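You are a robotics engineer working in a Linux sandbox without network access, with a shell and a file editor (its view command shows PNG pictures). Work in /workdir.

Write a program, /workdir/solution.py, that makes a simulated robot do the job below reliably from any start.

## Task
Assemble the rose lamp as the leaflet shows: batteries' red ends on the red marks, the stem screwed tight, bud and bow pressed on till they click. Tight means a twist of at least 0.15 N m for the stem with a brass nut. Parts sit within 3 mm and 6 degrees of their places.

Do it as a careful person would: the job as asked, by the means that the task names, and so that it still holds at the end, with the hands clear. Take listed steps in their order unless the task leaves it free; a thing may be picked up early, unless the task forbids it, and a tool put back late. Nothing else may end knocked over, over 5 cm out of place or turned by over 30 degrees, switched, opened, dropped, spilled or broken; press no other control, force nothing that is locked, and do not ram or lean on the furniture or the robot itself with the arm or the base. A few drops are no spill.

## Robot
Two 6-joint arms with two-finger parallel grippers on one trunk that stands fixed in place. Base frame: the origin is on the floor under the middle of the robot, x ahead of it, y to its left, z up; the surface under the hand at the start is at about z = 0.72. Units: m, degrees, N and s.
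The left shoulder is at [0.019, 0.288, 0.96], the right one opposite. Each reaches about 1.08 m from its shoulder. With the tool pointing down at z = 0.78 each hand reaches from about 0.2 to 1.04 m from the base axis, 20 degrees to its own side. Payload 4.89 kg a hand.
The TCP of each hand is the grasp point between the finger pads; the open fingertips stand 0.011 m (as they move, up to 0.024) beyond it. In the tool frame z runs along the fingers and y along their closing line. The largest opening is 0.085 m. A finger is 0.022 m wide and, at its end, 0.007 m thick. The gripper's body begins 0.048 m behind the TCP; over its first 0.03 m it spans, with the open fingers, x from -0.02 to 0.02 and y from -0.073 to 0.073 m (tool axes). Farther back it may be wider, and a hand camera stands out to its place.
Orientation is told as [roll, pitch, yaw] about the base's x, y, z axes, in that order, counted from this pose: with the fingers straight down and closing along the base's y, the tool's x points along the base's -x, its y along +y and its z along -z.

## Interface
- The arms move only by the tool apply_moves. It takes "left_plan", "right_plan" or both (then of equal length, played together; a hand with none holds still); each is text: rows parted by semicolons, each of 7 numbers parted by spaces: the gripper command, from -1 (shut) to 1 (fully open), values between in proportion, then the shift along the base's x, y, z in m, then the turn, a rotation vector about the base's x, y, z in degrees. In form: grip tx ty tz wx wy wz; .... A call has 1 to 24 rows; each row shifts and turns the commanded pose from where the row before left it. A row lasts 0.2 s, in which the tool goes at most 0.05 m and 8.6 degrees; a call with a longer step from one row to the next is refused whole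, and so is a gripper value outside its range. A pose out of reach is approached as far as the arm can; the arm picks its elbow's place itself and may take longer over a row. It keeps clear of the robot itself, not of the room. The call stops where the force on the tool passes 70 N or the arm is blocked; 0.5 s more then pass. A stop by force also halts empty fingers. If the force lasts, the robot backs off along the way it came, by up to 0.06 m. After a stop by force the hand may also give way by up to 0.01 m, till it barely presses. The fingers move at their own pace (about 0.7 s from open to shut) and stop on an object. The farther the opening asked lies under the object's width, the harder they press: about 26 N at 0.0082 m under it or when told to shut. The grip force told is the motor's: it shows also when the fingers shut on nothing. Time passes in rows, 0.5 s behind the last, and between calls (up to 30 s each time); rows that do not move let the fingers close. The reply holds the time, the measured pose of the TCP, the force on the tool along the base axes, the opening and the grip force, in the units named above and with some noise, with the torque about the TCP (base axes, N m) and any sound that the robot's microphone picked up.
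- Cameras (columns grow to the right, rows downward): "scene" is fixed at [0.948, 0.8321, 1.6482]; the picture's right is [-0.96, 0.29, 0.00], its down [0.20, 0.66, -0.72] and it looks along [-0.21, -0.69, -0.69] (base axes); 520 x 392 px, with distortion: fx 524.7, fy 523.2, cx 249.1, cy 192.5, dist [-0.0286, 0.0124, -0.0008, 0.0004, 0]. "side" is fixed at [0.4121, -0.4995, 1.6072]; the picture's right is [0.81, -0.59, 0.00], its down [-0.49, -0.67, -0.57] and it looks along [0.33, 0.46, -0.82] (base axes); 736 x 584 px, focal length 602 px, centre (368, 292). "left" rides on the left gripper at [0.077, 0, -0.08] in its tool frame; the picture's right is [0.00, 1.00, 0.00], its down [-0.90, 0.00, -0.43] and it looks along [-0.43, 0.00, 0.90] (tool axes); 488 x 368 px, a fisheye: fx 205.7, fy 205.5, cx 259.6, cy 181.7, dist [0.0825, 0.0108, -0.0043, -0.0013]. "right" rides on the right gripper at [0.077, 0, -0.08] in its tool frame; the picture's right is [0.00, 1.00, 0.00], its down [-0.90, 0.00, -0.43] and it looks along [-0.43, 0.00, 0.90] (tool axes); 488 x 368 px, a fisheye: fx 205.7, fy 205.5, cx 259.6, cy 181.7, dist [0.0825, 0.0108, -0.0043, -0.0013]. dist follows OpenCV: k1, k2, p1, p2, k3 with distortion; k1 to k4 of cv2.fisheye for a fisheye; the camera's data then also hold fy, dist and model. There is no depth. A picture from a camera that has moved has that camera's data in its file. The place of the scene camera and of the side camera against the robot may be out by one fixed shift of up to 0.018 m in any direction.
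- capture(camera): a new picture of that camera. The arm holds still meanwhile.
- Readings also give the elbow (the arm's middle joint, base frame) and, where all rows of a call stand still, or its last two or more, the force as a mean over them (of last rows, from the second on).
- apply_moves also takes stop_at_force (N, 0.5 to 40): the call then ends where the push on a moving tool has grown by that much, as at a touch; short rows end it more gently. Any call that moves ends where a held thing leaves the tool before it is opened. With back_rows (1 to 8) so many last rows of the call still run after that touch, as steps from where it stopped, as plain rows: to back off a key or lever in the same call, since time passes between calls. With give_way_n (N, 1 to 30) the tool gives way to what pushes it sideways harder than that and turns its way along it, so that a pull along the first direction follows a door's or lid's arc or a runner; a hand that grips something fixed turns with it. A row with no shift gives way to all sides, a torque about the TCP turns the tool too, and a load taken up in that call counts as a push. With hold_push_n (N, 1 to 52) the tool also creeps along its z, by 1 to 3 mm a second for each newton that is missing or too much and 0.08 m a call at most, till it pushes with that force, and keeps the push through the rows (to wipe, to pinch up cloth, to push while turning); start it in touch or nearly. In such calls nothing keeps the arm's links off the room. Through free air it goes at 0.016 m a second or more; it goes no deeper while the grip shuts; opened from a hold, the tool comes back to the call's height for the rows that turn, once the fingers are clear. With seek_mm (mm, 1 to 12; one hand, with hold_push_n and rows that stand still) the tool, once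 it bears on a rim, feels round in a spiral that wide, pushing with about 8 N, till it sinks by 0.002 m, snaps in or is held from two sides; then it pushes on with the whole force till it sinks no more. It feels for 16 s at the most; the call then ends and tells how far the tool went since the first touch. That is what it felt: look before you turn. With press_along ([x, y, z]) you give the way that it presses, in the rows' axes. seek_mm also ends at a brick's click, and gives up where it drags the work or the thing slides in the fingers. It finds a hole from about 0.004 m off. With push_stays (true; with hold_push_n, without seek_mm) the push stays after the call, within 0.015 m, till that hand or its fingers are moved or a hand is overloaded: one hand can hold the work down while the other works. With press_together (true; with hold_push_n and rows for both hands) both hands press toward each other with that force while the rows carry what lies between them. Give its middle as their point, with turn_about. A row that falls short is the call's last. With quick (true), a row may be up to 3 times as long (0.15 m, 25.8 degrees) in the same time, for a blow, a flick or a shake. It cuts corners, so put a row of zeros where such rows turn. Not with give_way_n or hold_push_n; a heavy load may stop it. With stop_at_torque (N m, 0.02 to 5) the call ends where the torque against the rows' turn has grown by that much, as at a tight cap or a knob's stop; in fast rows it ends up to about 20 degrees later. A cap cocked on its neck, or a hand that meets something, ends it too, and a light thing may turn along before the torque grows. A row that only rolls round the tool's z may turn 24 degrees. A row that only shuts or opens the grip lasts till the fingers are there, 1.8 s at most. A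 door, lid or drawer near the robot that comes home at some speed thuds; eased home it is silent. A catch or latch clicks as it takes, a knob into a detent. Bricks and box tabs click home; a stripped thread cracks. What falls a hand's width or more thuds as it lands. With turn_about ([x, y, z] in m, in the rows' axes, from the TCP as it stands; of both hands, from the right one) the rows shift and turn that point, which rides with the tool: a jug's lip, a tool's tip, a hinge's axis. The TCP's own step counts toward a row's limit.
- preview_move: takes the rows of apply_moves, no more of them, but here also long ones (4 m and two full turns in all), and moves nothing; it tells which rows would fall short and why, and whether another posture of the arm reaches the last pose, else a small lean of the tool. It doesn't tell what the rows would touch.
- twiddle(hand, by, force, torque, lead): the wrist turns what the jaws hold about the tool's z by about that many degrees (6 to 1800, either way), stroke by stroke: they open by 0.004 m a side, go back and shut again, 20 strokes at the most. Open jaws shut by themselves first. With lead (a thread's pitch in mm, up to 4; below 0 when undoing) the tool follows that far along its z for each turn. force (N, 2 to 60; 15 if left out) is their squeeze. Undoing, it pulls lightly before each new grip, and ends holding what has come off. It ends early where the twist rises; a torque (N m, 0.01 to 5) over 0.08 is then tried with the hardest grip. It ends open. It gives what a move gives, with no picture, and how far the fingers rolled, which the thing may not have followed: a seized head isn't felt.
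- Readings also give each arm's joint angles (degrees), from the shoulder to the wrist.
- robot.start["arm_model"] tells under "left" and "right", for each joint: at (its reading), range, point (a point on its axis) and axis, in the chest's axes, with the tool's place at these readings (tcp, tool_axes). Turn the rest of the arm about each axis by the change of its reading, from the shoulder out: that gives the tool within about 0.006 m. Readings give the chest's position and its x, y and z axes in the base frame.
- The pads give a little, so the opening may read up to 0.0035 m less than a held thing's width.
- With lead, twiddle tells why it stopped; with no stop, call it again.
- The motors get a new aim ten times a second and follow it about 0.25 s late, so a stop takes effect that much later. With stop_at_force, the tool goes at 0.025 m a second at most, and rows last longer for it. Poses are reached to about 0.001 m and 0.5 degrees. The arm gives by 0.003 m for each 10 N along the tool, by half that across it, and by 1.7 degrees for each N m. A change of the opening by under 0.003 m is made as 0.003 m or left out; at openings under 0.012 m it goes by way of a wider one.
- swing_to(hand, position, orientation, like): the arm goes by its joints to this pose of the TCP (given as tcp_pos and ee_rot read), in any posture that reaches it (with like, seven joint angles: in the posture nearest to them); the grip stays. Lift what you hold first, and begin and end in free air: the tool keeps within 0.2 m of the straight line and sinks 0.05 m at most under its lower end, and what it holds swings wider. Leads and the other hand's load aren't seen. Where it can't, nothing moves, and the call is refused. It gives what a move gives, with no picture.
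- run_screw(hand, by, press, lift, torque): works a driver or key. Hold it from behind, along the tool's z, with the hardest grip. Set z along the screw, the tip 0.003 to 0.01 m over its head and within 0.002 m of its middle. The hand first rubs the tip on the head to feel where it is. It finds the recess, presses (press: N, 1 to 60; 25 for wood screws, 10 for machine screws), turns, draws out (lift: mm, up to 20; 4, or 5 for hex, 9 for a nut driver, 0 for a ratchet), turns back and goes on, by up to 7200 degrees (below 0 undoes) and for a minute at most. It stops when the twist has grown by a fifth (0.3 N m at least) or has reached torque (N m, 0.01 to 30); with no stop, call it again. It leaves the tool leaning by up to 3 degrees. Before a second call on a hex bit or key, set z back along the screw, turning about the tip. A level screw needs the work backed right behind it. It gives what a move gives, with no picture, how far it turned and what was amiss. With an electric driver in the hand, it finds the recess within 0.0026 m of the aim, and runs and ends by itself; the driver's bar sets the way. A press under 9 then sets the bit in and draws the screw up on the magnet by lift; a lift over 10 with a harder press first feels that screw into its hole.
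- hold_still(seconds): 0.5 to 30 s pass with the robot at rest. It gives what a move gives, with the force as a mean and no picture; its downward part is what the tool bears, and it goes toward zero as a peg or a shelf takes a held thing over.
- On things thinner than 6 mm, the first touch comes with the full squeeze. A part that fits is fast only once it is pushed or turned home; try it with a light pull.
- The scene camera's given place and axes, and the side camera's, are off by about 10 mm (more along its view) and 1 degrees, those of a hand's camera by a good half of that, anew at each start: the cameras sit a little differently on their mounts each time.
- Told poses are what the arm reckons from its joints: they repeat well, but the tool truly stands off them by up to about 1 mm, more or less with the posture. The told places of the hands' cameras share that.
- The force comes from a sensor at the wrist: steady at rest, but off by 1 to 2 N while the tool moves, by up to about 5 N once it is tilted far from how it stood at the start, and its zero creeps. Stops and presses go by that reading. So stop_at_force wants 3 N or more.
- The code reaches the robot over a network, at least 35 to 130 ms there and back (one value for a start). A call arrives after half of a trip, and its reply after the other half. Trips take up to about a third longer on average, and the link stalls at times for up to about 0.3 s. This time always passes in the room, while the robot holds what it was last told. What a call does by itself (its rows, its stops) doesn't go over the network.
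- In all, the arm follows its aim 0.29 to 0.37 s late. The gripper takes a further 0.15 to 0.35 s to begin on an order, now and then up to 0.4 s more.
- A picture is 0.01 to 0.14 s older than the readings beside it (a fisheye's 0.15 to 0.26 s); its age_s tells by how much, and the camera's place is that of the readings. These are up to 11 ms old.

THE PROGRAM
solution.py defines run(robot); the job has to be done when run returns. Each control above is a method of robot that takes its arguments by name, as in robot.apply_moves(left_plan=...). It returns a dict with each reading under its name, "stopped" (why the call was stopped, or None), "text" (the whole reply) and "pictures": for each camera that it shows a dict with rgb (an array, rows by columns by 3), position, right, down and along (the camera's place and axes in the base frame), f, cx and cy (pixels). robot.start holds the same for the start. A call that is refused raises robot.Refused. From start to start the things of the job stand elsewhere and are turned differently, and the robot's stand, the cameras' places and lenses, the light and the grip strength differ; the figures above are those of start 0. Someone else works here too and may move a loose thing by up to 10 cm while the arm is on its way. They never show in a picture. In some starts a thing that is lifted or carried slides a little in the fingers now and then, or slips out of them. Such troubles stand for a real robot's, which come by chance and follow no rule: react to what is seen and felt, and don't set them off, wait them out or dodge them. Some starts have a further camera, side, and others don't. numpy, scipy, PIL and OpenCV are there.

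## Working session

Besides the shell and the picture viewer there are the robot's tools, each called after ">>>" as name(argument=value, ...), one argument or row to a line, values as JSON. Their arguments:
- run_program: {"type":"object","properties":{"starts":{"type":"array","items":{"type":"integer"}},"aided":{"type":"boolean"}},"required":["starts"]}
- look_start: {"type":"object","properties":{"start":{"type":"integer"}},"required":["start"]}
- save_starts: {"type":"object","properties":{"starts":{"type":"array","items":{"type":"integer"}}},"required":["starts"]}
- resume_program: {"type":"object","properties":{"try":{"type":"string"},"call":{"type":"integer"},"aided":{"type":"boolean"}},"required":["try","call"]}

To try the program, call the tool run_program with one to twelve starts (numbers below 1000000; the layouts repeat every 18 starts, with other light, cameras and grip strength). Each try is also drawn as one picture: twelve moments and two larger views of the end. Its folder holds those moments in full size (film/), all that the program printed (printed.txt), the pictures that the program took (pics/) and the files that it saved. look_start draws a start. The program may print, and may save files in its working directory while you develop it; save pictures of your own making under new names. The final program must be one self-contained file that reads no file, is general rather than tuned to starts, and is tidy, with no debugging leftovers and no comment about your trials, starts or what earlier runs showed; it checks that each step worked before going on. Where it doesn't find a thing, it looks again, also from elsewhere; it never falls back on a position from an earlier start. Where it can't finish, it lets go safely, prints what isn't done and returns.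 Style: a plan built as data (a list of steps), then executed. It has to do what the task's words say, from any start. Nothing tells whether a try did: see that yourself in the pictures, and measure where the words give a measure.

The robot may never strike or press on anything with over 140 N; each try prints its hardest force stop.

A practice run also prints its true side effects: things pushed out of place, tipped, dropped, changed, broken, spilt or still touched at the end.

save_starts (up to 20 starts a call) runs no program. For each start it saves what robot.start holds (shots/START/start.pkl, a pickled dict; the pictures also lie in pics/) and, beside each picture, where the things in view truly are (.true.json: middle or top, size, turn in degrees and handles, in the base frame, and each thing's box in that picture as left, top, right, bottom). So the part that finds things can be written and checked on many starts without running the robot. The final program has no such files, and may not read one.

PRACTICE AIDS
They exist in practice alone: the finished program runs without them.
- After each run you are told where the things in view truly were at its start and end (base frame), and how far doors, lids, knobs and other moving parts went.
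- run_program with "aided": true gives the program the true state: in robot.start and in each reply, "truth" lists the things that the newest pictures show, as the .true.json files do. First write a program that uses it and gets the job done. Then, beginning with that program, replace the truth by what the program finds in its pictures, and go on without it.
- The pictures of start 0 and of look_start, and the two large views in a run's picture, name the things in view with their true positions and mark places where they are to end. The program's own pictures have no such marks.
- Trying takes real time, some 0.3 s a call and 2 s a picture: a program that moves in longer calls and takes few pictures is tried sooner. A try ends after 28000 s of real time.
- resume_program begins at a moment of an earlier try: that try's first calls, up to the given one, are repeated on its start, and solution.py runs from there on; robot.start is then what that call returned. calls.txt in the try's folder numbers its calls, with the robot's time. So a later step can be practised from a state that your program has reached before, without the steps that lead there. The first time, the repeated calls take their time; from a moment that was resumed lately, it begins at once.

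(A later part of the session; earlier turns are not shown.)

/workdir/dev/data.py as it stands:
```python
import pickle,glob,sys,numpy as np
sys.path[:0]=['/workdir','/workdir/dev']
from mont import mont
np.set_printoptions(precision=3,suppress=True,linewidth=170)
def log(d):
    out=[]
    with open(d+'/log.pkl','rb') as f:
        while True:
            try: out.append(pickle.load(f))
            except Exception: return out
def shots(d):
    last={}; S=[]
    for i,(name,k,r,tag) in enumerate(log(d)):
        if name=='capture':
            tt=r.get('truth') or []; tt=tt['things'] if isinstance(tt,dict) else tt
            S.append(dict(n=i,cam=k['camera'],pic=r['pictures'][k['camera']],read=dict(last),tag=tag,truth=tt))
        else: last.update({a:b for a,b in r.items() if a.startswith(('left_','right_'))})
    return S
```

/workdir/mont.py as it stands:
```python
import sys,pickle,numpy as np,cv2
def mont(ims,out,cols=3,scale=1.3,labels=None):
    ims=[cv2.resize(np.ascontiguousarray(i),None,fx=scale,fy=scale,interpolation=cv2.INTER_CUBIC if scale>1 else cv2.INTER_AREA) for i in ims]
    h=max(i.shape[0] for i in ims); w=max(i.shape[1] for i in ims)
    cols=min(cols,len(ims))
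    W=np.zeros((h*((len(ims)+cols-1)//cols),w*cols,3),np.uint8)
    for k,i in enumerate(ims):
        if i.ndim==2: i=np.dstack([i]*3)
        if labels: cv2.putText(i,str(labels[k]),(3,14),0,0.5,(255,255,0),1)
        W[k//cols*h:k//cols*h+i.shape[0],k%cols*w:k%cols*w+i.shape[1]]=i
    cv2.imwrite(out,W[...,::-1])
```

```bash
cd /workdir && cat src/50* src/60*
```

```text
# ---------------------------------------------------------------- the arms

@dataclass
class Load:
    part: Part
    hold: np.ndarray        # the part's pose in the tool frame
    seen: np.ndarray        # the same as the hand's camera showed it after the grip
    lean: float             # the tilt at which it can be set down

    @property
    def points(self):
        return moved(self.hold, self.part.points)


class Arm:
    def __init__(self, robot, side, table):
        self.robot, self.side, self.table, self.readings = robot, side, table, robot.start
        self.shoulder = SHOULDER * MIRROR[side]
        self.grip, self.correction = FULL_OPENING, None
        self.load, self.sounds = None, []

    def read(self, name):
        return np.array(self.readings[f"{self.side}_{name}"])

    @property
    def pose(self):
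        axes = Rotation.from_euler("xyz", self.read("ee_rot"), degrees=True).as_matrix()
        return frame(self.read("tcp_pos"), axes @ DOWN)

    @property
    def opening(self):
        return float(self.read("opening"))

    def call(self, control, **arguments):
        """Works a control of the robot and tells why it stopped early, if it did."""
        try:
            self.readings = control(**arguments)
        except self.robot.Refused as refusal:
            raise Setback(f"the robot refused a move: {refusal}") from refusal
        self.sounds += re.findall(r"\w+", str(self.readings.get("heard") or ""))
        if self.load and self.opening < 0.6 * self.load.part.grip.width * MM:
            raise Setback(f"the {self.unload().name} slipped out of the fingers")
        return self.readings["stopped"]

    def play(self, rows, **options):
        command = 2 * self.grip / FULL_OPENING - 1
        lines = [" ".join(f"{value:.6f}" for value in (command, *row)) for row in rows]
        for first in range(0, len(lines), 24):
            plan = {f"{self.side}_plan": "; ".join(lines[first:first + 24])}
            if stopped := self.call(self.robot.apply_moves, **plan, **options):
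                return stopped
        return None

    def rows(self, poses, pace):
        rows = []
        for start, end in itertools.pairwise([self.pose, *poses]):
            step = np.r_[(end - start)[:3, 3], turn_between(start, end)]
            count = int(max(gap(start, end) / pace, np.linalg.norm(step[3:]) / 8.4)) + 1
            rows += [step / count] * count
        return rows

    def follow(self, poses, pace=0.035):
        if stopped := self.play(self.rows([*poses, poses[-1]], pace)):
            raise Setback(f"the {self.side} arm was stopped: {stopped}")

    def settle(self, pose, pace=0.015):
        """Goes straight to a pose nearby and corrects what it missed it by."""
        for _ in range(3):
            if gap(self.pose, pose) > 0.0002 or abs(turn_between(self.pose, pose)).max() > 0.25:
                self.follow([pose], pace)

    def feel(self, pose, pace=0.001, force=4):
        """Creeps toward a pose; tells whether a touch ended the move."""
        return bool(self.play(self.rows([pose], pace), stop_at_force=force))

    def rise(self, height):
        goal = within_reach(self.side, shifted(self.pose, UP * height))
        for _ in range(2):
            if gap(self.pose, goal) > 0.001:
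                self.follow([goal], 0.012)

    def open_to(self, opening):
        self.grip = min(opening, FULL_OPENING)
        self.play(np.zeros((1, 6)))

    def unload(self):
        load, self.load = self.load, None
        self.table.note(load.part, self.pose @ load.hold)
        return load.part

    def release(self, slack):
        """Lets go. A gripper may leave out a small change, so it is asked till it has opened."""
        width = max(self.opening, self.unload().grip.width * MM)
        for extra in np.arange(0, 0.01, 0.0007):
            self.open_to(width + slack + extra)
            if self.opening > width + 0.002:
                return
        raise Setback("the fingers do not open")

    def look(self):
        self.call(self.robot.hold_still, seconds=0.5)
        picture = self.robot.capture(camera=self.side)["pictures"][self.side]
        correction = np.eye(4) if self.correction is None else self.correction
        return View(picture, self.pose, self.opening, correction)

    def effort(self, poses):
        """A cost for how far the wrist must roll to each pose."""
        return abs(Posture(self.side, poses).roll - Posture(self.side, self.pose).roll) / 400

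    def twist(self, centre, samples):
        """The torque on the hand about the upright through a point, from now on."""
        twists = []
        for _ in range(samples):
            if twists:
                self.call(self.robot.hold_still, seconds=0.5)
            lever = np.cross(self.read("tcp_pos") - centre, self.read("ft_force"))
            twists.append((self.read("moment") + lever)[2])
        return np.mean(twists)


# ---------------------------------------------------------------- looking, moving and carrying

# Poses of the right hand as x, y, z, spin and pitch; the left hand mirrors them.
PARKED = (0.42, -0.5, 1.0, 0, 0)
LOOKOUTS = [(0.55, -0.45, 1.08, 0, 0), (0.8, -0.42, 1.04, -50, 0), (0.85, -0.25, 1.0, 60, 10),
            (0.7, -0.2, 1.0, 130, 10), (0.8, -0.05, 1.0, 10, 0), (0.64, -0.1, 1.0, -40, 10),
            (0.58, 0.12, 1.06, 20, 0)]


@dataclass
class Grasp:
    arm: Arm
    pose: np.ndarray
    width: float
    opening: float
    rise: float             # how far above the pose the fingers are clear of the part
    lean: float             # the tilt at which the part can be set down
    direct: bool            # whether it can go straight onto the lamp


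def side_grips(part, pose):
    """Tool poses that grip the part, each with its width and pitch, a tilt to set the part
    down at, whether the grip is true enough for mounting, and a cost."""
    grip, lies = part.grip, tilt(pose)
    stands, spins = lies < 1 and pose[2, 3] < TABLE + MM, np.arange(0, 360, grip.step)
    if 30 < lies < 150:
        spins = bearing(pose[2]) + np.r_[-15:16:15, 165:196:15]
    pitches = (0, 10, 20, 30, 40, 50, 60, 75, 90, 105, 120, 135, 160, 180)
    for pitch, bite in itertools.product(np.union1d(pitches, np.negative(pitches)), grip.bites):
        slant = abs(pitch)
        lean = 0 if slant <= 60 else 80 if lies > 120 and slant <= 135 else lies
        heights = np.add(grip.tips if slant <= 20 else grip.aslant, dip(pitch))
        for (rank, height), spin in itertools.product(enumerate(heights), spins):
            tool = pose @ spun(spin) @ pinch(grip.width, height, pitch, bite)
            if tilt(tool) > 118:
                cost = ((180 - tilt(tool)) ** 2 + (slant - lean) ** 2) / 45 ** 2 + lean / 20
                true = stands and slant <= 20 and bite == 11
                yield tool, grip.width * MM, slant, lean, true, cost + 0.3 * rank + (11 - bite) / 15


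def end_grips(part, pose):
    """The same for the ends of a long part that lies close beside something."""
    axis, lean = (pose[:3, 0], 0) if part in BATTERIES else (pose[:3, 2], 90)
    if part.grip.length and abs(axis[2]) < 0.5:
        for spin, pitch, bite in itertools.product((90, 270), range(-30, 31, 10), (11, 6, 16)):
            tool = spun(bearing(axis) + spin) @ pinch(part.grip.length, dip(pitch) - 4.5, pitch, bite)
            cost = 1.5 + lean / 20 + (pitch / 25) ** 2 + abs(11 - bite) / 15
            yield shifted(tool, part.middle(pose)), part.grip.length * MM, 90, lean, False, cost


class Workshop:
    def __init__(self, robot):
        self.table, self.chance, self.failures = Table(), np.random.default_rng(0), 0
        self.failed_grasps = []
        self.arms = [Arm(robot, side, self.table) for side in ("left", "right")]

    def nearest(self, point):
        return min(self.arms, key=lambda arm: np.linalg.norm(arm.shoulder - point))

    @property
    def fitter(self):
        """The arm that reaches the lamp best."""
        return self.nearest(self.table.places[BASE][:3, 3])

    def station(self, arm, x, y, z, spin, pitch):
        mirror = MIRROR[arm.side]
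        pose = spun(spin * mirror[1]) @ pitched(pitch) @ frame(axes=DOWN)
        return within_reach(arm.side, shifted(pose, mirror * [x, y, z]))

    def park(self, arm):
        if gap(arm.pose, self.station(arm, *PARKED)) > 0.02:
            self.route(arm, self.station(arm, *PARKED))

    def route(self, arm, goal):
        """Goes up, across at the lowest free level, and down to the goal."""
        clearance, ends = Clearance(self.table), (arm.pose, goal)
        for level in np.arange(min(end[2, 3] for end in ends), 1.25, 0.015):
            up, over = (within_reach(arm.side, shifted(end, UP * max(level - end[2, 3], 0)))
                        for end in ends)
            across = np.array([up, *sweep(arm.side, up, over)])
            if clearance.airy(arm, across).all():
                return arm.follow([up, *across, over, goal])
        raise Setback(f"the {arm.side} arm has no free way")

    def travel(self, arm, goal):
        self.park(next(other for other in self.arms if other is not arm))
        self.route(arm, goal)

    def look_at(self, arm, point, nearer=0.0, aside=0.0):
        """A picture of the point from above, the camera so much nearer to the arm and aside."""
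        inward = unit((arm.shoulder - point) * [1, 1, 0])
        pulls = lattice((-0.03, 0, 0.03, 0.06, 0.1, 0.15), (-0.04, 0, 0.04), np.arange(0.17, 0.46, 0.03))
        eyes = point + (pulls + [nearer, aside, 0]) @ [inward, np.cross(UP, inward), UP]
        attitudes = [arm.pose[:3, :3]] if arm.load else [turn([0, pitch, 0]) @ DOWN
                                                         for pitch in (0, -20, 20)]
        hands = np.concatenate([SPINS @ frame(axes=axes) @ frame(-CAMERA) for axes in attitudes])
        poses = np.concatenate([shifted(hands, eye) for eye in eyes])
        clearance, lines = Clearance(self.table), np.linspace(point, eyes, 30, axis=1)[:, 12:]
        hidden = Clearance(self.table, KIT).headroom(lines, 0.009) < 0
        costs = np.repeat(abs(pulls) @ [20, 25, 8] + 3 * hidden, len(hands))
        costs += arm.effort(poses) - tilt(poses) / 25
        rays = unit(moved(np.linalg.inv(poses), point[None])[:, 0] - CAMERA)
        shown = (rays @ CAMERA_AXIS > 0.82) & (rays[:, 0] > (-0.1 if arm.load else -0.55))
        for batch in np.array_split(poses[shown][np.argsort(costs[shown])], 60):
            for pose in batch[clearance.airy(arm, batch)]:
                self.travel(arm, pose)
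                return arm.look()
        raise Setback("there is no free place to look from")

    def inspect(self, arm, point):
        return [self.look_at(arm, point, *offset)
                for offset in ((0.005, 0.055), (0.065, 0), (0.005, -0.055))]

    def survey(self):
        """Looks over the whole table, finds the loose parts and charts the rest."""
        views = []
        for arm in self.arms:
            own = []
            for lookout in LOOKOUTS:
                detour = self.chance.uniform(-1, 1, 5) * [0.02, 0.04, 0, 15, 0]
                self.travel(arm, self.station(arm, *lookout + detour * (arm.correction is not None)))
                arm.open_to(FULL_OPENING)
                own.append(arm.look())
            if arm.correction is None:
                arm.correction = calibrate(own)
            views += [view.corrected(arm.correction) for view in own]
        loose = [part for part in KIT if part not in self.table.lamp]
        for part in loose:
            self.table.places.pop(part, None)
        for part in (BASE, *loose):
            self.table.search(views, part, np.ones(GROUND.shape[:2], bool))
        self.table.chart(views)

    def locate(self, part):
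        """Finds a loose part from close by, and notes which of its neighbours have moved."""
        table = self.table
        if part not in table.places:
            self.survey()
        for _ in range(4 if part in table.places else 0):
            known = table.places[part]
            point, raised = part.focus(known), part.levels(known).min() - TABLE
            views = self.inspect(self.nearest(point), point)
            if not any(table.search(views, part, around(point, radius), level)
                       for radius, level in ((0.02, raised), (0.25, 0), (0.25, 0.027))):
                break
            pose = table.places[part]
            clear = np.median([agreement([view], part.pieces, pose) for view in views]) > CONVINCING
            if clear and np.linalg.norm(part.focus(pose) - point) < 0.02:
                return table.recheck(views, point)
        table.places.pop(part, None)
        raise Setback(f"the {part.name} was not found")

    def sight(self, arm):
        """Measures where the lamp is from straight above; gives the picture."""
        table = self.table
        for _ in range(4):
            known = table.places[BASE]
            view = self.look_at(arm, table.summit)
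            free = view.corrected(arm.correction)
            if arm.load:
                free.hide(arm.load.part.blocks, view.tool @ arm.load.hold)
            if not table.track(free):
                table.search(self.inspect(arm, table.summit), BASE, around(known[:3, 3], 0.25))
            elif gap(known, table.places[BASE]) < 0.006:
                return view
        raise Setback("the lamp is not in sight")

    def stands(self, part, hold, lean, spots):
        """Tool poses that set the held part on one of the spots, and a cost for each."""
        tool = np.linalg.inv(hold)
        pose = part.grounded(frame(axes=turn(lean * unit(np.cross(UP, tool[:3, 2])))))
        pose = shifted(pose, -part.middle(pose) * [1, 1, 0])
        poses = np.concatenate([shifted(SPINS @ pose @ tool, spot) for spot in spots])
        return poses, np.repeat(0.06 * np.arange(len(spots)), len(SPINS)) + (poses @ hold)[:, 0, 2]

    def choose_grasp(self, step):
        """The best grip that takes the step's part to the lamp, or to a handier place."""
        part, pose = step.part, self.table.places[step.part]
        grips = [*side_grips(part, pose), *end_grips(part, pose)]
        tools, widths, slants, leans, true, costs = map(np.array, zip(*grips))
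        for failed in self.failed_grasps:
            costs += 3 * np.exp(-((tools - failed) ** 2).sum(1) @ [3, 3, 3, 2500])
        rise, clearance = min(np.ptp(part.levels(pose)), 0.07) + 0.012, Clearance(self.table, [part])
        spots, options = self.table.free_spots(part, pose[:3, 3], self.fitter.shoulder), []
        for arm, width, slack in itertools.product(self.arms, np.unique(widths), (16, 8, 4)):
            opening = width + slack * MM
            total = costs + clearance.costs(arm.side, tools, opening, rise) + 8 / slack
            for i in np.flatnonzero(np.isfinite(total) & (widths == width)):
                if true[i] and slants[i] <= step.slant * (arm is self.fitter):
                    options.append((total[i] + slants[i] / 10, arm, i, opening, True))
                options.append((total[i] + 3, arm, i, opening, False))
        for _, arm, i, opening, direct in sorted(options, key=lambda option: option[0])[:300]:
            hold = np.linalg.inv(tools[i]) @ pose
            if direct:
                way = step.way_in(self.table, arm, hold)
            else:
                way = clearance.easiest(arm, *self.stands(part, hold, leans[i], spots), opening, 0.07)
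            if way is not None:
                return Grasp(arm, tools[i], widths[i], opening, rise, leans[i], direct)
        raise Setback(f"no hand can get at the {part.name}")

    def take(self, part, grasp):
        arm, pose = grasp.arm, self.table.places[part]
        arm.open_to(grasp.opening)
        self.hover(arm, grasp.pose, grasp.rise)
        self.failed_grasps.append(grasp.pose)
        view = arm.look()
        seen = fit([view], part.pieces, pose, SLIDING, (6, 4, 3))
        if gap(seen, pose) > 0.005 or agreement([view], part.pieces, seen) < 0.3:
            raise Setback(f"the {part.name} has moved")
        if arm.feel(grasp.pose, 0.002, 5):
            if gap(arm.pose, grasp.pose) > 0.003:
                arm.rise(grasp.rise)
                raise Setback(f"something is in the way of the {part.name}")
            arm.follow([shifted(arm.pose, UP * 0.002)])
        arm.open_to(0)
        if not 0.97 * grasp.width - 0.0037 < arm.opening < 1.06 * grasp.width + 0.0015:
            arm.open_to(grasp.opening)
            arm.rise(grasp.rise)
            raise Setback(f"the fingers did not close well on the {part.name}")
        seen = fit([arm.look()], part.pieces, pose, SLIDING, (6, 4, 3, 3))
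        arm.load = Load(part, *np.linalg.inv(arm.pose) @ [pose, seen], grasp.lean)
        del self.table.places[part], self.failed_grasps[-1]
        arm.rise(0.02)

    def hover(self, arm, pose, rise):
        self.travel(arm, shifted(pose, UP * rise))
        arm.settle(shifted(pose, UP * rise))

    def put_down(self, arm):
        load = arm.load
        spots = self.table.free_spots(load.part, arm.pose[:3, 3], self.fitter.shoulder)
        poses, costs = self.stands(load.part, load.hold, load.lean, spots)
        pose = Clearance(self.table).easiest(arm, poses, costs, arm.opening + 0.014, 0.07)
        if pose is None:
            raise Setback(f"there is no room to set the {load.part.name} down")
        self.hover(arm, pose, 0.02)
        arm.feel(shifted(pose, -UP * 0.005))
        arm.release(0.014)
        arm.rise(0.07)

    def fetch(self, step):
        """Gets the step's part into a hand that can mount it; gives that arm."""
        for _ in range(4):
            self.locate(step.part)
            grasp = self.choose_grasp(step)
            self.take(step.part, grasp)
            if grasp.direct:
                return grasp.arm
            self.put_down(grasp.arm)
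        raise Setback(f"the {step.part.name} could not be stood up within reach")

    def free_hands(self):
        """Sets down whatever is held: on a free spot, or else on what lies below it."""
        for arm in self.arms:
            with suppress(Setback):
                if arm.load:
                    self.put_down(arm)
            with suppress(Setback):
                if arm.load:
                    arm.feel(shifted(arm.pose, UP * (TABLE - arm.pose[2, 3])), 0.003)
                    arm.release(0.014)
                    arm.rise(0.07)

    def carry_out(self, step):
        for self.failures in range(ATTEMPTS):
            try:
                step.do(self)
                return True
            except Setback as setback:
                print(f"Setback at '{step.words}': {setback}.")
                self.free_hands()
        return False
```

```bash
cd /workdir && cat src/70* dev/trace.py dev/lab.py
```

```text
# ---------------------------------------------------------------- the steps

@dataclass
class Survey:
    words: str

    def do(self, shop):
        shop.survey()
        missing = [part.name for part in KIT if part not in shop.table.places]
        if BASE.name in missing or missing and shop.failures < 2:
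            raise Setback(f"not found: {', '.join(missing)}")


@dataclass
class Mount:
    """Lowers a part onto the lamp, feels for its way in and gauges how it sits. In mm."""
    words: str
    part: Part
    seat: float             # its foot above the table when it is home
    entry: float = 0        # with its foot below this it has found its way in
    gauge: float = 0        # the opening at which the fingertips bear on its top
    slack: float = 8        # how far the fingers open to let go
    slant = 20              # how far the hand may lean, for the sake of reach
    pushes = (12, 25)       # N, in turn, for as long as it is not home

    def do(self, shop):
        table = shop.table
        if not (self.over_seat(table) and self.secure(shop, shop.fitter)):
            arm = shop.fetch(self)
            self.aim(shop, arm)
            self.insert(shop, arm)
            self.let_go(table, arm)
            if not self.secure(shop, arm):
                raise Setback(f"the {self.part.name} is not home")
        table.lamp.append(self.part)

    def home(self, table):
        return frame([*table.places[BASE][:2, 3], TABLE + self.seat * MM])

    def seats(self, table):
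        return self.home(table) @ SPINS

    def rise(self, table):
        """How far above its seat the part is clear of the lamp."""
        return table.summit[2] + 0.012 - self.home(table)[2, 3]

    def over_seat(self, table):
        pose = table.places.get(self.part)
        return pose is not None and level_gap(pose, self.home(table)) < 0.006

    def way_in(self, table, arm, hold):
        """The tool's pose with the part home, or None."""
        opening = (self.part.grip.width + self.slack) * MM
        clearance = Clearance(table, [self.part, *table.lamp])
        return clearance.easiest(arm, self.seats(table) @ np.linalg.inv(hold), 0, opening, self.rise(table))

    def aim(self, shop, arm):
        view, load = shop.sight(arm), arm.load
        expected = view.tool @ load.seen
        seen = fit([view], self.part.pieces, expected, SLIDING, (8, 5, 3, 3))
        if abs((seen - expected)[:3, 3] @ view.tool[:3, 0]) > (1.6 + 0.3 * shop.failures) * MM:
            raise Setback(f"the {self.part.name} has slid in the fingers")
        return view

    def insert(self, shop, arm):
        pose = self.way_in(shop.table, arm, arm.load.hold)
        if pose is None:
            raise Setback("the lamp is out of reach")
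        shop.hover(arm, pose, self.rise(shop.table))
        entered = self.probe(arm, pose, spiral(0.0012, 3), self.entry - self.seat)
        if entered is None:
            raise Setback(f"the {self.part.name} does not find its way in")
        return entered

    def probe(self, arm, pose, offsets, shortfall):
        """Tries the offsets until the hand gets within the shortfall of the pose's height."""
        for offset in offsets:
            goal = shifted(pose, offset)
            if offset.any():
                arm.follow([shifted(arm.pose, UP * 0.002)])
                arm.settle(shifted(goal, UP * (arm.pose - goal)[2, 3]))
            if not arm.feel(shifted(goal, -UP * 0.005)):
                raise Setback(f"the lamp is not under the {self.part.name}")
            if (arm.pose - goal)[2, 3] < shortfall * MM:
                return goal
        return None

    def let_go(self, table, arm):
        arm.release(self.slack * MM)
        arm.rise(table.summit[2] + 0.036 - arm.pose[2, 3])

    def is_home(self, arm, excess):
        return -0.004 < excess < 0.002

    def secure(self, shop, arm):
        """Touches the part's top, and presses on it if need be; tells whether it is home."""
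        shop.sight(arm)
        table, height = shop.table, self.part.height / MM
        slants = np.array([0, -10, 10, -20, 20])
        seats, rise = self.seats(table), max(self.rise(table) - self.part.height, 0) + 0.03
        poses = np.concatenate([seats @ pinch(self.gauge, height + 0.8 * dip(slant), slant, 19 if slant else 11)
                                for slant in slants])
        pose = Clearance(table, [self.part, *table.lamp]).easiest(
            arm, poses, np.repeat(abs(slants) / 5, len(seats)), self.gauge * MM, rise)
        if pose is None:
            raise Setback("the lamp is out of reach")
        arm.open_to(self.gauge * MM)
        shop.hover(arm, pose, rise)
        arm.feel(shifted(pose, -UP * 0.007))
        for push in self.pushes:
            excess = (arm.pose - pose)[2, 3]
            if excess > -0.004 and not self.is_home(arm, excess):
                arm.play(np.zeros((10, 6)), hold_push_n=push, press_along=[0, 0, -1])
        excess = (arm.pose - pose)[2, 3]
        axes = levelled(table.places[self.part])[:3, :3]
        table.note(self.part, frame(self.home(table)[:3, 3] + UP * excess, axes))
        arm.rise(rise)
        return self.is_home(arm, excess)


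class LayBattery(Mount):
    def do(self, shop):
        if not self.over_seat(shop.table):
            self.find_bay(shop.table, shop.sight(shop.fitter))
        super().do(shop)

    def find_bay(self, table, view):
        table.note(BASE, bay_heading(view, table.places[BASE]))

    def home(self, table):
        return table.places[BASE] @ frame(np.array([0, -BAY, self.seat]) * MM)

    def seats(self, table):
        return self.home(table)[None]

    def aim(self, shop, arm):
        self.find_bay(shop.table, super().aim(shop, arm))

    def secure(self, shop, arm):
        if not super().secure(shop, arm):
            return False
        view, seat = shop.sight(arm), self.seats(shop.table)
        return marked(view, "brown", seat, (-16, 0, 8))[0] < 0.4 < marked(view, "red", seat, (17, 0, 8))[0]


class ScrewOn(Mount):
    """Sets the stem on the screw and runs it down the six turns of its thread."""
    slant = 0
    pushes = ()

    def let_go(self, table, arm):
        for _ in range(3):
            if arm.call(arm.robot.twiddle, hand=arm.side, by=715, force=15, lead=1.0):
                break
            arm.open_to(0.016)
            arm.settle(levelled(arm.pose))
        super().let_go(table, arm)

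    def is_home(self, arm, excess):
        return -0.004 < excess < (self.entry - self.seat) * MM


class Tighten(Mount):
    """Turns the stem by its nut, bearing down so that the base cannot turn along."""
    torque = 0.21           # N m
    pushes = ()

    def do(self, shop):
        arm = shop.fitter
        if not (any(self.stroke(shop, arm) for _ in range(10)) and self.secure(shop, arm)):
            raise Setback("the stem is not tight yet")

    def stroke(self, shop, arm):
        """Gives the nut up to a sixth of a turn; tells whether it is tight."""
        shop.sight(arm)
        table, nut = shop.table, self.home(shop.table)[:3, 3]
        poses, clearance = self.seats(table) @ pinch(25.4, 5, -15, 12.7), Clearance(table, table.lamp)
        costs = clearance.costs(arm.side, poses, 0.034, 0.095)
        pose = clearance.easiest(arm, poses, sum(np.roll(costs, i) for i in range(5)), 0.034, 0.095)
        if pose is None:
            raise Setback("the nut is out of reach")
        arm.open_to(0.034)
        shop.hover(arm, pose, 0.095)
        try:
            arm.feel(pose, 0.002, 5)
            zero = arm.twist(nut, 8)
            arm.open_to(0)
            if gap(arm.pose, pose) > 0.003 or not 0.023 < arm.opening < 0.0268:
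                raise Setback("the fingers are not on the nut")
            arm.play([[0, 0, -(5 + shop.failures) * MM, 0, 0, 0]])
            return self.wrench(arm, nut, zero)
        finally:
            arm.open_to(0.034)
            arm.rise(0.1)

    def wrench(self, arm, nut, zero):
        twists = np.zeros(2)
        for _ in range(20):
            arm.play([[0, 0, 0, 0, 0, -1.5]] * 2, turn_about=(nut - arm.pose[:3, 3]).tolist())
            twists = np.r_[twists, arm.twist(nut, 2) - zero]
            if twists[-3:].mean() > self.torque:
                return True
            if (twists > self.torque / 2).sum() > 8:
                raise Setback("the base turns along with the nut")
        return False


class Thread(Mount):
    """Slides a part down the stem."""

    def insert(self, shop, arm):
        pose = super().insert(shop, arm)
        if (arm.pose - pose)[2, 3] > 0.003:
            self.probe(arm, pose, ring(0.0007, 6), 3)


class ClickOn(Mount):
    pushes = (30, 45, 52)

    def insert(self, shop, arm):
        arm.sounds.clear()
        super().insert(shop, arm)

    def is_home(self, arm, excess):
        catches = [sound for sound in arm.sounds if sound in ("snap", "click", "pop")]
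        return super().is_home(arm, excess) and bool(catches) and catches[-1] != "pop"


ATTEMPTS = 6
PLAN = [
    Survey("find the parts"),
    LayBattery("lay in the first battery", BATTERIES[0], seat=8, entry=10, slack=3.2),
    LayBattery("lay in the second battery", BATTERIES[1], seat=8, entry=10, slack=3.2),
    Mount("put the cover in", COVER, seat=23, entry=27, gauge=14),
    ScrewOn("screw the stem on", STEM, seat=41, entry=48.5),
    Tighten("tighten the stem", STEM, seat=41),
    Thread("slide the leaf sleeve on", SLEEVE, seat=54, entry=122.5, gauge=10),
    Thread("slide the calyx on", CALYX, seat=88, entry=122.5, gauge=12),
    Thread("slide the red cup on", RED_CUP, seat=102, entry=122.5, gauge=46),
    Thread("slide the pink cup on", PINK_CUP, seat=110, entry=122.5, gauge=28, slack=4),
    ClickOn("press the bud on", BUD, seat=119, entry=122.5),
    Mount("put the dome on", DOME, seat=27, entry=29.5),
    ClickOn("press the bow on", BOW, seat=206, entry=209.5),
]


def run(robot):
    shop, steps = Workshop(robot), list(PLAN)
    while steps and shop.carry_out(steps[0]):
        print(f"Done: {steps.pop(0).words}.")
    for arm in shop.arms:
        with suppress(Setback):
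            shop.park(arm)
    if steps:
        print(f"Not done: {'; '.join(step.words for step in steps)}.")

import pickle as _pickle, time as _time, traceback as _tb
np.set_printoptions(precision=4,suppress=True,linewidth=200)
_TN={'base':'lamp base','first battery':'battery','second battery':'battery','stem':'brass','red cup':'red petal','pink cup':'pink petal','leaf sleeve':'sleeve'}
import builtins as _b
_TF=open('trace.txt','w')
def print(*a,**k):
    _b.print(*a,**k,file=_TF,flush=True)
    if str(a[0]).startswith(('Setback','Not done')): _b.print(*a)
class _Recorder:
    def __init__(s, robot):
        s._r = robot; s.start = robot.start; s.Refused = robot.Refused
        s.f = open('log.pkl', 'wb'); s.n = 0; s.truth = {}; s.tag = ''; s.time=0
        s._log('start', {}, robot.start)
    def _log(s, name, k, r):
        r = dict(r); s.time=r.get('time',s.time)
        if name == 'start': r['pictures'] = {}
        _pickle.dump((name, k, r, s.tag), s.f); s.f.flush()
        tt = r.get('truth') or []
        tt = tt['things'] if isinstance(tt, dict) else tt
        new = {}
        for t in tt: new.setdefault(t['name'], []).append(t)
        if name in ('start', 'capture'): s.truth.update(new)
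        extra = [x[:150] for x in r['text'].split('\n') if not x.startswith(('left_', 'right_', 'chest', 'time', 'taken','strokes')) and 'joints allow' not in x and 'changed by as much' not in x and 'stops so far' not in x]
        if extra and name != 'start': print('  >>', s.n, r.get('time'), extra)
    def __getattr__(s, name):
        def call(**k):
            r = getattr(s._r, name)(**k); s.n += 1; s._log(name, k, r); return r
        return call
def _say(*a): print('   ',_R.n,*a)
def _err(part,pose):
    c=part.middle(pose); out=f'{part.name} {c.round(4)} tilt {tilt(pose):.0f}'
    T=[t for n in _R.truth if _TN.get(part.name,part.name) in n for t in _R.truth[n]]
    if T:
        t=min(T,key=lambda t:np.linalg.norm(t['centre']-c)); out+=f' | err {((c-t["centre"])/MM).round(1)} true tilt {t["tilt"]}'
        if part in (BASE,*BATTERIES): out+=f' yaw {np.degrees(np.arctan2(pose[1,0],pose[0,0])):.1f}/{t["yaw"]}'
    return out
def _wrap(cls,name,after):
    f=getattr(cls,name)
    def g(*a,**k):
        old=_R.tag; _R.tag=old+'/'+name
        try: r=f(*a,**k)
        finally: _R.tag=old
        try: after(r,*a,**k)
        except Exception: _tb.print_exc()
        return r
    setattr(cls,name,g)
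def _state(shop): return dict(places={p.name:v for p,v in shop.table.places.items()},lamp=[p.name for p in shop.table.lamp],fixtures=shop.table.fixtures.astype(np.float32),top=shop.table.top,corr=[a.correction for a in shop.arms],n=_R.n)
_wrap(Workshop,'survey',lambda r,s:_say('survey missing',[p.name for p in KIT if p not in s.table.places]))
_wrap(Workshop,'locate',lambda r,s,p:_say('locate',_err(p,s.table.places[p])))
_wrap(Workshop,'sight',lambda r,s,a:(p:=next(p for p in s.table.stack if p in (BOW,DOME,COVER,BASE))) and _say('sight',_err(p,s.table.places[p]),'cam',((r.pose-s.table.places[p])[:3,3]).round(2),'a %.2f'%agreement([r],p.pieces,s.table.places[p]),*(['drift',((np.linalg.inv(r.tool)@fit([r],a.load.part.pieces,r.tool@a.load.seen,SLIDING,(8,5,3,3))-a.load.seen)[:3,3]/MM).round(1),'\n          held',_err(a.load.part,a.pose@a.load.hold)] if a.load else [])))
_wrap(Workshop,'choose_grasp',lambda g,s,st:_say('grasp',g.arm.side,'direct' if g.direct else f'relay lean {g.lean:.0f}',f'tilt {180-tilt(g.pose):.0f} open {g.opening:.3f} roll {Posture(g.arm.side,g.pose).roll:.0f} cost {Clearance(s.table,[st.part]).costs(g.arm.side,g.pose[None],g.opening,g.rise)[0]:.2f}'))
_wrap(Workshop,'take',lambda r,s,p,g:_say('took',g.arm.opening,'seen-hold',((g.arm.load.seen-g.arm.load.hold)[:3,3]/MM).round(1)))
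_wrap(Workshop,'put_down',lambda r,s,a:_say('put',a.pose[:3,3].round(3),f'tilt {180-tilt(a.pose):.0f}'))
_wrap(Arm,'feel',lambda r,a,p,*x:_say('feel',r,((a.pose-p)[:3,3]/MM).round(1),a.read('ft_force')) if r or 'take' not in _R.tag else 0)
_wrap(Arm,'twist',lambda r,a,c,n=1:print(f'[{n}:{r:.2f}]',end=''))
_wrap(Mount,'secure',lambda r,st,s,a:_say('secure',r,'excess %.1f'%((s.table.places[st.part]-st.home(s.table))[2,3]/MM)))
_wrap(Workshop,'carry_out',lambda r,s,st:(_pickle.dump(_state(s),open('state%d.pkl'%PLAN.index(st),'wb')),_say('== t',_R.time,'real %.0f cpu %.0f'%(_time.time()-_T0,_time.process_time()))))
_run=run
def run(robot):
    global _R,_T0
    _R=_Recorder(robot); _T0=_time.time(); _run(_R)
from data import *
import glob as _g, time, os
for _f in sorted(_g.glob('/workdir/src/*.py')): exec(compile(open(_f).read(),_f,'exec'))
DIRS=sorted(glob.glob('runs/029_*')+glob.glob('runs/030_*'))
def tool_of(r,h): return frame(r[h+'_tcp_pos'],Rotation.from_euler('xyz',r[h+'_ee_rot'],degrees=True).as_matrix()@DOWN)
def mkview(s,corr=np.eye(4)):
    v=View(s['pic'],tool_of(s['read'],s['cam']),s['read'][s['cam']+'_opening'],corr); v.s=s; return v
def views_of(d):
    C=pickle.load(open('dev/cal2.pkl','rb')); return [mkview(s,C[d,s['cam']]) for s in shots(d)]
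def overlay(v,pieces,P,size=260,reach=3):
    px=v.project(moved(P,np.vstack([p for _,p in pieces]))); c=(px.min(0)+px.max(0))/2; r=np.ptp(px,axis=0).max()*0.6+2; k=size/2/r
    im=cv2.warpAffine(v.rgb,np.array([[k,0,size/2-k*c[0]],[0,k,size/2-k*c[1]]]),(size,size),flags=cv2.INTER_CUBIC)
    tr=traced(v,pieces,P,reach)
    if tr:
        for p,f in zip(tr[1],tr[4]): cv2.circle(im,tuple(((p-c)*k+size/2).round().astype(int)),1,(0,255,255) if f else (0,0,255),-1)
    return im
class Fake:
    Refused=KeyError
    def __init__(s,start): s.start=start
def shop_of(d,k):
    st=pickle.load(open(f'{d}/state{k}.pkl','rb')); L=log(d); r=[x[2] for x in L[:st['n']+1] if x[0]!='capture'][-1]
    shop=Workshop(Fake(r)); T=shop.table; N={p.name:p for p in KIT}
    T.places={N[n]:v for n,v in st['places'].items()}; T.lamp=[N[n] for n in st['lamp']]; T.fixtures=st['fixtures'].astype(float).round(5); T.top=st.get('top')
    for a,c in zip(shop.arms,st['corr']): a.correction=c
    return shop
def hmap(T): return cv2.applyColorMap((np.sqrt((T.heights(())-TABLE).clip(0)/0.3)*255).astype(np.uint8),cv2.COLORMAP_TURBO)[::-1,::-1,::-1]
def run_views(d):
    c=dict(zip(('left','right'),pickle.load(open(sorted(glob.glob(d+'/state*.pkl'))[0],'rb'))['corr'])); return [mkview(s,c[s['cam']]) for s in shots(d)]
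```

```bash
cd /workdir && export OMP_NUM_THREADS=1 && W=170 X='==' ./tl 038_start4 "Done: slide the pink" | head -70; echo ------; W=170 X='==' ./tl 038_start11 "Done: slide the pink" | head -40; cat dev/data.py dev/show.py dev/calls.py dev/ed.py
```

```text
Done: slide the pink cup on.
 830 locate bud [ 0.9147 -0.2241 0.7287] tilt 90 | err [ 0.7 0.9 -0.3] 90
 830 grasp right relay lean 90 tilt 0 open 0.034 roll -47 cost 0.02
 842 took 0.0177 seen-hold [-2.2 -0.1 -0. ]
 847 feel True [-0.5 -0.2 4.8] [-0.3 0.4 0.7]
 849 put [ 0.894 -0.217 0.815] tilt 0
 858 locate bud [ 0.8938 -0.2165 0.7294] tilt 93 | err [0.8 0.5 0.4] 90
 858 grasp right relay lean 93 tilt 3 open 0.034 roll 16 cost 0.00
 870 took 0.0177 seen-hold [-1.8 -1.4 -0.1]
 876 feel True [-0. -0.2 4.8] [-1.2 0.5 1.4]
 878 put [ 0.893 -0.216 0.816] tilt 3
 888 locate bud [ 0.8946 -0.2153 0.7287] tilt 88 | err [-0.4 -0.3 -0.3] 90
 888 grasp right relay lean 88 tilt 13 open 0.034 roll -24 cost 0.01
Setback at 'press the bud on': the bud has moved.
 904 locate bud [ 0.8946 -0.2155 0.7289] tilt 91 | err [-0.4 -0.5 -0.1] 90
 904 grasp right relay lean 91 tilt 1 open 0.034 roll 155 cost 0.22
Setback at 'press the bud on': the bud has moved.
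 920 locate bud [ 0.8945 -0.2158 0.7289] tilt 91 | err [-0.5 -0.8 -0.1] 90
 920 grasp right relay lean 90 tilt 0 open 0.060 roll -115 cost 0.12
 933 took 0.0444 seen-hold [-1.4 0.9 0. ]
 939 feel True [ 0.6 -0.3 5.3] [-0.8 0.5 1.6]
 941 put [ 0.894 -0.216 0.816] tilt 1
 951 locate bud [ 0.8951 -0.2162 0.7286] tilt 90 | err [ 1.1 -0.2 -0.4] 90
 951 grasp right relay lean 90 tilt 0 open 0.034 roll 8 cost 0.00
 963 took 0.0177 seen-hold [-1.8 -0.4 -0. ]
 968 feel True [ 0.2 -0.3 4.7] [-0.8 -0.3 1.2]
 970 put [ 0.894 -0.216 0.817] tilt 0
 979 locate bud [ 0.8941 -0.2161 0.7288] tilt 90 | err [ 0.1 -0.1 -0.2] 90
 979 grasp right relay lean 90 tilt 0 open 0.034 roll 9 cost 0.00
 991 took 0.0177 seen-hold [-1.3 -0.1 -0. ]
 996 feel True [ 0.3 -0.8 5.3] [-0.5 -0.1 0.7]
 998 put [ 0.895 -0.217 0.817] tilt 0
 1007 locate bud [ 0.8944 -0.2165 0.7286] tilt 90 | err [ 0.4 0.5 -0.4] 90
 1007 grasp right relay lean 90 tilt 0 open 0.034 roll 12 cost 0.00
 1019 took 0.0177 seen-hold [-1.8 -0.4 -0. ]
 1024 feel True [ 0.2 -0.6 4.9] [-0.7 0.3 1.7]
 1026 put [ 0.895 -0.217 0.816] tilt 0
Setback at 'press the bud on': the bud could not be stood up within reach.
 1035 locate bud [ 0.894 -0.2169 0.7286] tilt 89 | err [ 1. 0.1 -0.4] 90
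 1035 grasp right relay lean 89 tilt 1 open 0.034 roll 18 cost 0.00
 1047 took 0.0177 seen-hold [-1.4 -0.3 -0. ]
 1052 feel True [ 0.4 -0.2 4.8] [-0.8 0.6 1.5]
 1054 put [ 0.894 -0.216 0.816] tilt 1
 1063 locate bud [ 0.8945 -0.2158 0.7288] tilt 91 | err [ 0.5 0.2 -0.2] 90
 1063 grasp right relay lean 91 tilt 1 open 0.034 roll 4 cost 0.20
 1075 took 0.0177 seen-hold [-1.5 -0.4 0. ]
 1080 feel True [-0. -0.1 5.1] [-1.1 0.1 1.7]
 1082 put [ 0.894 -0.217 0.815] tilt 0
 1091 locate bud [ 0.8941 -0.2164 0.7287] tilt 90 | err [ 1.1 0.6 -0.3] 90
 1091 grasp right relay lean 90 tilt 0 open 0.034 roll 9 cost 0.00
 1103 took 0.0177 seen-hold [-1.2 -1.1 0. ]
 1108 feel True [ 0.1 -0.3 4.9] [-1.3 0.2 1.6]
 1110 put [ 0.895 -0.218 0.816] tilt 0
 1119 locate bud [ 0.8941 -0.217 0.7287] tilt 90 | err [ 1.1 -0. -0.3] 90
 1119 grasp right relay lean 90 tilt 0 open 0.034 roll 11 cost 0.00
 1131 took 0.0177 seen-hold [-1.5 0.3 0. ]
 1136 feel True [0.4 0. 4.9] [-1.1 0.4 1.4]
 1138 put [ 0.895 -0.216 0.817] tilt 0
Setback at 'press the bud on': the bud could not be stood up within reach.
 1147 locate bud [ 0.8944 -0.2156 0.7289] tilt 91 | err [ 0.4 0.4 -0.1] 90
 1147 grasp right relay lean 91 tilt 1 open 0.034 roll 9 cost 0.00
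 1159 took 0.0177 seen-hold [-1.8 -0.4 0. ]
 1164 feel True [-0.3 -0.3 5.3] [-1.5 0.1 1.5]
 1166 put [ 0.894 -0.217 0.817] tilt 0
 1175 locate bud [ 0.8938 -0.2159 0.7287] tilt 90 | err [ 0.8 0.1 -0.3] 90
 1175 grasp right relay lean 90 tilt 0 open 0.034 roll 20 cost 0.00
 1187 took 0.018 seen-hold [-1.6 -0.1 0. ]
 1192 feel True [ 0.2 -0.5 5.1] [-1.3 0.1 1.7]
 1194 put [ 0.895 -0.216 0.818] tilt 0
 1203 locate bud [ 0.8944 -0.2159 0.7288] tilt 90 | err [ 0.4 0.1 -0.2] 90
------
Done: slide the pink cup on.
 764 locate bud [0.7309 0.1771 0.7288] tilt 87 | err [-1.1 -0.9 -0.2] 90
 764 grasp left relay lean 0 tilt 37 open 0.034 roll 15 cost 0.32
 776 took 0.0175 seen-hold [ 0.5 -1. 0.4]
 781 feel True [-0.8 -0.3 5. ] [ 1.1 -1.7 2.1]
 783 put [0.691 0.154 0.825] tilt 50
Setback at 'press the bud on': the bud was not found.
 860 survey missing ['bud']
Setback at 'press the bud on': the bud was not found.
 920 survey missing []
Setback at 'press the bud on': the bud was not found.
 1000 survey missing []
Setback at 'press the bud on': the bud was not found.
 1071 survey missing []
Setback at 'press the bud on': the bud was not found.
 1151 survey missing []
Setback at 'press the bud on': the bud was not found.
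Not done: press the bud on; put the dome on; press the bow on.
import pickle,glob,sys,numpy as np
sys.path[:0]=['/workdir','/workdir/dev']
from mont import mont
np.set_printoptions(precision=3,suppress=True,linewidth=170)
def log(d):
    out=[]
    with open(d+'/log.pkl','rb') as f:
        while True:
            try: out.append(pickle.load(f))
            except Exception: return out
def shots(d):
    last={}; S=[]
    for i,(name,k,r,tag) in enumerate(log(d)):
        if name=='capture':
            tt=r.get('truth') or []; tt=tt['things'] if isinstance(tt,dict) else tt
            S.append(dict(n=i,cam=k['camera'],pic=r['pictures'][k['camera']],read=dict(last),tag=tag,truth=tt))
        else: last.update({a:b for a,b in r.items() if a.startswith(('left_','right_'))})
    return S
from lab import *
ims=[]
for a in sys.argv[1:]:
    d,ns=a.split(':'); S=shots('runs/'+d)
    for n in ns.split(','):
        s=[s for s in S if s['n']<=int(n)][-1]; im=s['pic']['rgb'].copy(); cv2.putText(im,f"{d}:{s['n']}",(5,15),0,0.5,(255,255,0),1); ims.append(im)
mont(ims,'v/a.png',3 if len(ims)>4 or len(ims)==3 else 2,1)
from lab import *
L=log('runs/'+sys.argv[1]); h=sys.argv[2]; key=sys.argv[5] if len(sys.argv)>5 else None
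for i in range(int(sys.argv[3]),int(sys.argv[4])+1):
    name,k,r,tag=L[i]
    if name=='capture': continue
    tt=r.get('truth') or []; tt=tt['things'] if isinstance(tt,dict) else tt
    print(i,name[:2],tag.split('/')[-1][:5],*r[h+'_tcp_pos'],'|',*np.round(r[h+'_ee_rot']).astype(int),'F',*r[h+'_ft_force'],'o',r[h+'_opening'],r[h+'_finger_force'],*[f"{t['centre']} y{t['yaw']:.0f} t{t['tilt']}" for t in tt if key and key in t['name']])
def sub(f,*pairs):
    import glob
    f=glob.glob('/workdir/src/'+f+'*')[0] if f[0].isdigit() else f
    s=open(f).read()
    for a,b in zip(pairs[::2],pairs[1::2]):
        assert a in s,(f,a); s=s.replace(a,b)
    open(f,'w').write(s)
```

```bash
cd /workdir && W=170 X='==' ./tl 038_start8 "Done: slide the pink" | head -70; echo -----;  W=170 X='==' ./tl 038_start7 "Done: slide the leaf" | head -50
```

```text
Done: slide the pink cup on.
 732 locate bud [0.6073 0.1301 0.7288] tilt 87 | err [ 0.3 -1.9 -0.2] 90
 732 grasp left relay lean 0 tilt 47 open 0.034 roll -70 cost 0.05
 746 took 0.0175 seen-hold [0. 0.8 0. ]
 751 feel True [0.4 0.4 4. ] [-2.1 0.4 2.7]
 753 put [0.644 0.132 0.825] tilt 40
Setback at 'press the bud on': the bud was not found.
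 839 survey missing []
 868 locate bud [0.6569 0.1427 0.7418] tilt 0 | err [ 0.9 -1.3 -0.2] 0
 868 grasp right direct tilt 0 open 0.034 roll -6 cost 0.00
 883 took 0.018 seen-hold [0. 0. 0.]
 886 sight cover [ 0.7743 -0.0538 0.7515] tilt 0 | err [ 0.3 -0.8 -0.5] 0 cam [ 0.01 -0. 0.3 ] a 0.68 drift [-7.9 -4.6 0. ] 
 held bud [ 0.8438 -0.0228 0.9242] tilt 0 | err [-0.2 -0.8 -0.8] 3
Setback at 'press the bud on': the bud has slid in the fingers.
 891 feel True [ 0.3 -0.3 5.1] [ 0.4 -0.6 0.3]
 893 put [ 0.86 -0.171 0.845] tilt 0
 902 locate bud [ 0.8613 -0.1707 0.7418] tilt 0 | err [ 0.3 -0.7 -0.2] 0
 902 grasp right direct tilt 0 open 0.034 roll 8 cost 0.00
 915 took 0.018 seen-hold [0. 0. 0.]
 918 sight cover [ 0.7742 -0.0537 0.7515] tilt 0 | err [ 0.2 -0.7 -0.5] 0 cam [ 0.01 -0.01 0.3 ] a 0.66 drift [-10.8 -1.9 -0. ] 
 held bud [ 0.8469 -0.0342 0.9248] tilt 0 | err [-0.1 -0.2 -0.2] 1
Setback at 'press the bud on': the bud has slid in the fingers.
 923 feel True [-0. 0.5 5.1] [ 0.2 -1.3 0.1]
 925 put [ 0.861 -0.17 0.844] tilt 1
 952 locate bud [ 0.8607 -0.1702 0.7418] tilt 0 | err [-0.3 -0.2 -0.2] 0
 952 grasp right direct tilt 0 open 0.034 roll 6 cost 0.00
 965 took 0.0175 seen-hold [ 0.1 0.1 -0. ]
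 968 sight cover [ 0.774 -0.0538 0.7515] tilt 0 | err [ 0. -0.8 -0.5] 0 cam [ 0.01 -0. 0.3 ] a 0.65 drift [ 2.8 -5.2 -0. ] 
 held bud [ 0.8476 -0.0304 0.9246] tilt 0 | err [-0.4 -0.4 -0.4] 1
Setback at 'press the bud on': the bud has slid in the fingers.
 973 feel True [-0.3 0.5 5. ] [-0.1 -0.9 0.2]
 975 put [ 0.86 -0.171 0.844] tilt 0
 984 locate bud [ 0.8606 -0.1704 0.7418] tilt 0 | err [-0.4 -0.4 -0.2] 0
 984 grasp right direct tilt 0 open 0.034 roll 7 cost 0.00
 997 took 0.0175 seen-hold [-0.5 0.3 -0. ]
 1000 sight cover [ 0.7741 -0.0539 0.7515] tilt 0 | err [ 0.1 -0.9 -0.5] 0 cam [ 0.01 -0. 0.3 ] a 0.66 drift [-4.4 -1.7 -0. ] 
 held bud [ 0.8476 -0.033 0.9252] tilt 0 | err [-0.4 0. -0.8] 1
Setback at 'press the bud on': the bud has slid in the fingers.
 1005 feel True [-0.9 0.6 4.7] [ 0.1 -1.3 -0.1]
 1007 put [ 0.86 -0.174 0.844] tilt 0
 1025 locate bud [ 0.8606 -0.1738 0.7418] tilt 0 | err [ 0.6 -0.8 -0.2] 0
 1025 grasp right direct tilt 0 open 0.034 roll 12 cost 0.00
 1038 took 0.018 seen-hold [ 0.8 -0.6 -0. ]
 1041 sight cover [ 0.7741 -0.0541 0.7515] tilt 0 | err [ 0.1 -1.1 -0.5] 0 cam [ 0.01 -0. 0.3 ] a 0.67 drift [ 2.8 -4.8 0. ] 
 held bud [ 0.85 -0.0386 0.9259] tilt 0 | err [ 0. 0.4 -0.1] 1
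 1047 feel True [-0.6 0.2 10.5] [ 0.5 -0.8 -0.5]
 1052 feel True [-0.6 -0. 10.3] [-0.4 -0.8 -1.3]
 1057 feel True [-0.4 -0.1 5.8] [ 0.6 -1.1 -0.1]
 1062 sight cover [ 0.7732 -0.0545 0.7515] tilt 0 | err [-0.8 -1.5 -0.5] 0 cam [ 0.01 -0.01 0.32] a 0.61
 1069 feel True [0.1 0.3 8.4] [ 0. -1.1 0.4]
 >> 1070 2077.0 ['heard: snap']
 1072 secure True excess -0.0
Done: press the bud on.
 1081 locate dome [ 0.7304 -0.2856 0.813 ] tilt 0 | err [ 0.4 -0.6 0. ] 0
 1081 grasp right direct tilt 0 open 0.038 roll -4 cost 0.00
 1094 took 0.0221 seen-hold [-0.5 0.6 -0. ]
 1098 sight cover [ 0.7745 -0.0544 0.7515] tilt 0 | err [ 0.5 -1.4 -0.5] 0 cam [-0.03 -0.01 0.32] a 0.45 drift [-0.3 0.7 -0. ] 
 held dome [ 0.6721 -0.0535 0.8801] tilt 0 | err [0.1 0.5 0.1] 0
 1109 feel True [0.1 0.6 5.3] [ 0. -0.1 -0.4]
 1114 sight dome [ 0.7737 -0.0549 0.8403] tilt 0 | err [-0.3 -0.9 0.3] 0 cam [0. 0.01 0.36] a 0.65
 1121 feel True [ 0. -0.2 6.6] [ 0.1 -0.7 -0.6]
 1122 secure True excess -0.4
Done: put the dome on.
 1131 locate bow [ 0.6332 -0.2412 0.7325] tilt 0 | err [ 0.2 -0.2 0.5] 0
 1131 grasp right direct tilt 0 open 0.062 roll 6 cost 0.00
 1143 took 0.0449 seen-hold [ 0.7 -1.1 0. ]
 1146 sight dome [ 0.7735 -0.0548 0.8396] tilt 0 | err [-0.5 -0.8 -0.4] 0 cam [ 0. -0.01 0.36] a 0.56 drift [-0.1 -0.1 -0. ] 
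 held bow [ 0.8463 -0.0765 1.0102] tilt 0 | err [0.3 0.5 0.2] 0
 1151 feel True [0.6 0.9 6.2] [ 0.5 -1.5 1. ]
 1156 sight bow [ 0.774 -0.0551 0.9397] tilt 0 | err [ 0. -0.1 -0.3] 0 cam [ 0. -0.01 0.2 ] a 0.62
-----
Done: slide the leaf sleeve on.
 568 locate calyx [0.8649 0.0613 0.7284] tilt 8 | err [ 0.9 -1.7 -0.6] 7
 568 grasp left relay lean 0 tilt 10 open 0.062 roll -76 cost 0.25
 576 feel True [0.3 1.1 2.9] [-0.3 -1.4 -0.8]
Setback at 'slide the calyx on': something is in the way of the calyx.
 587 locate calyx [0.8649 0.0613 0.7284] tilt 8 | err [ 0.9 -1.7 -0.6] 7
 587 grasp left relay lean 0 tilt 10 open 0.062 roll 104 cost 0.30
 596 feel True [-0. 0.6 4.1] [-0.5 -1.8 -0.1]
Setback at 'slide the calyx on': something is in the way of the calyx.
 607 locate calyx [0.865 0.0613 0.7284] tilt 8 | err [ 1. -1.7 -0.6] 7
 607 grasp left relay lean 0 tilt 6 open 0.062 roll 36 cost 0.21
 >> 620 1297.2 ['stopped in row 3 (left hand): the held thing left the tool; the commanded pose is now the measured one']
Setback at 'slide the calyx on': the calyx slipped out of the fingers.
 629 locate calyx [0.8648 0.0573 0.7285] tilt 9 | err [ 1.8 -1.7 -0.5] 7
 629 grasp left relay lean 0 tilt 6 open 0.062 roll 21 cost 0.00
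 >> 642 1337.2 ['stopped in row 3 (left hand): the held thing left the tool; the commanded pose is now the measured one']
Setback at 'slide the calyx on': the calyx slipped out of the fingers.
 651 locate calyx [0.8643 0.0506 0.7284] tilt 8 | err [ 1.3 -1.4 -0.6] 7
 651 grasp left relay lean 0 tilt 11 open 0.062 roll 45 cost 0.22
Setback at 'slide the calyx on': the fingers did not close well on the calyx.
 673 locate calyx [0.8647 0.046 0.7283] tilt 6 | err [ 1.7 -0. -0.7] 6
 673 grasp right relay lean 0 tilt 6 open 0.062 roll -8 cost 0.00
Setback at 'slide the calyx on': the fingers did not close well on the calyx.
Not done: slide the calyx on; slide the red cup on; slide the pink cup on; press the bud on; put the dome on; press the bow on.
```

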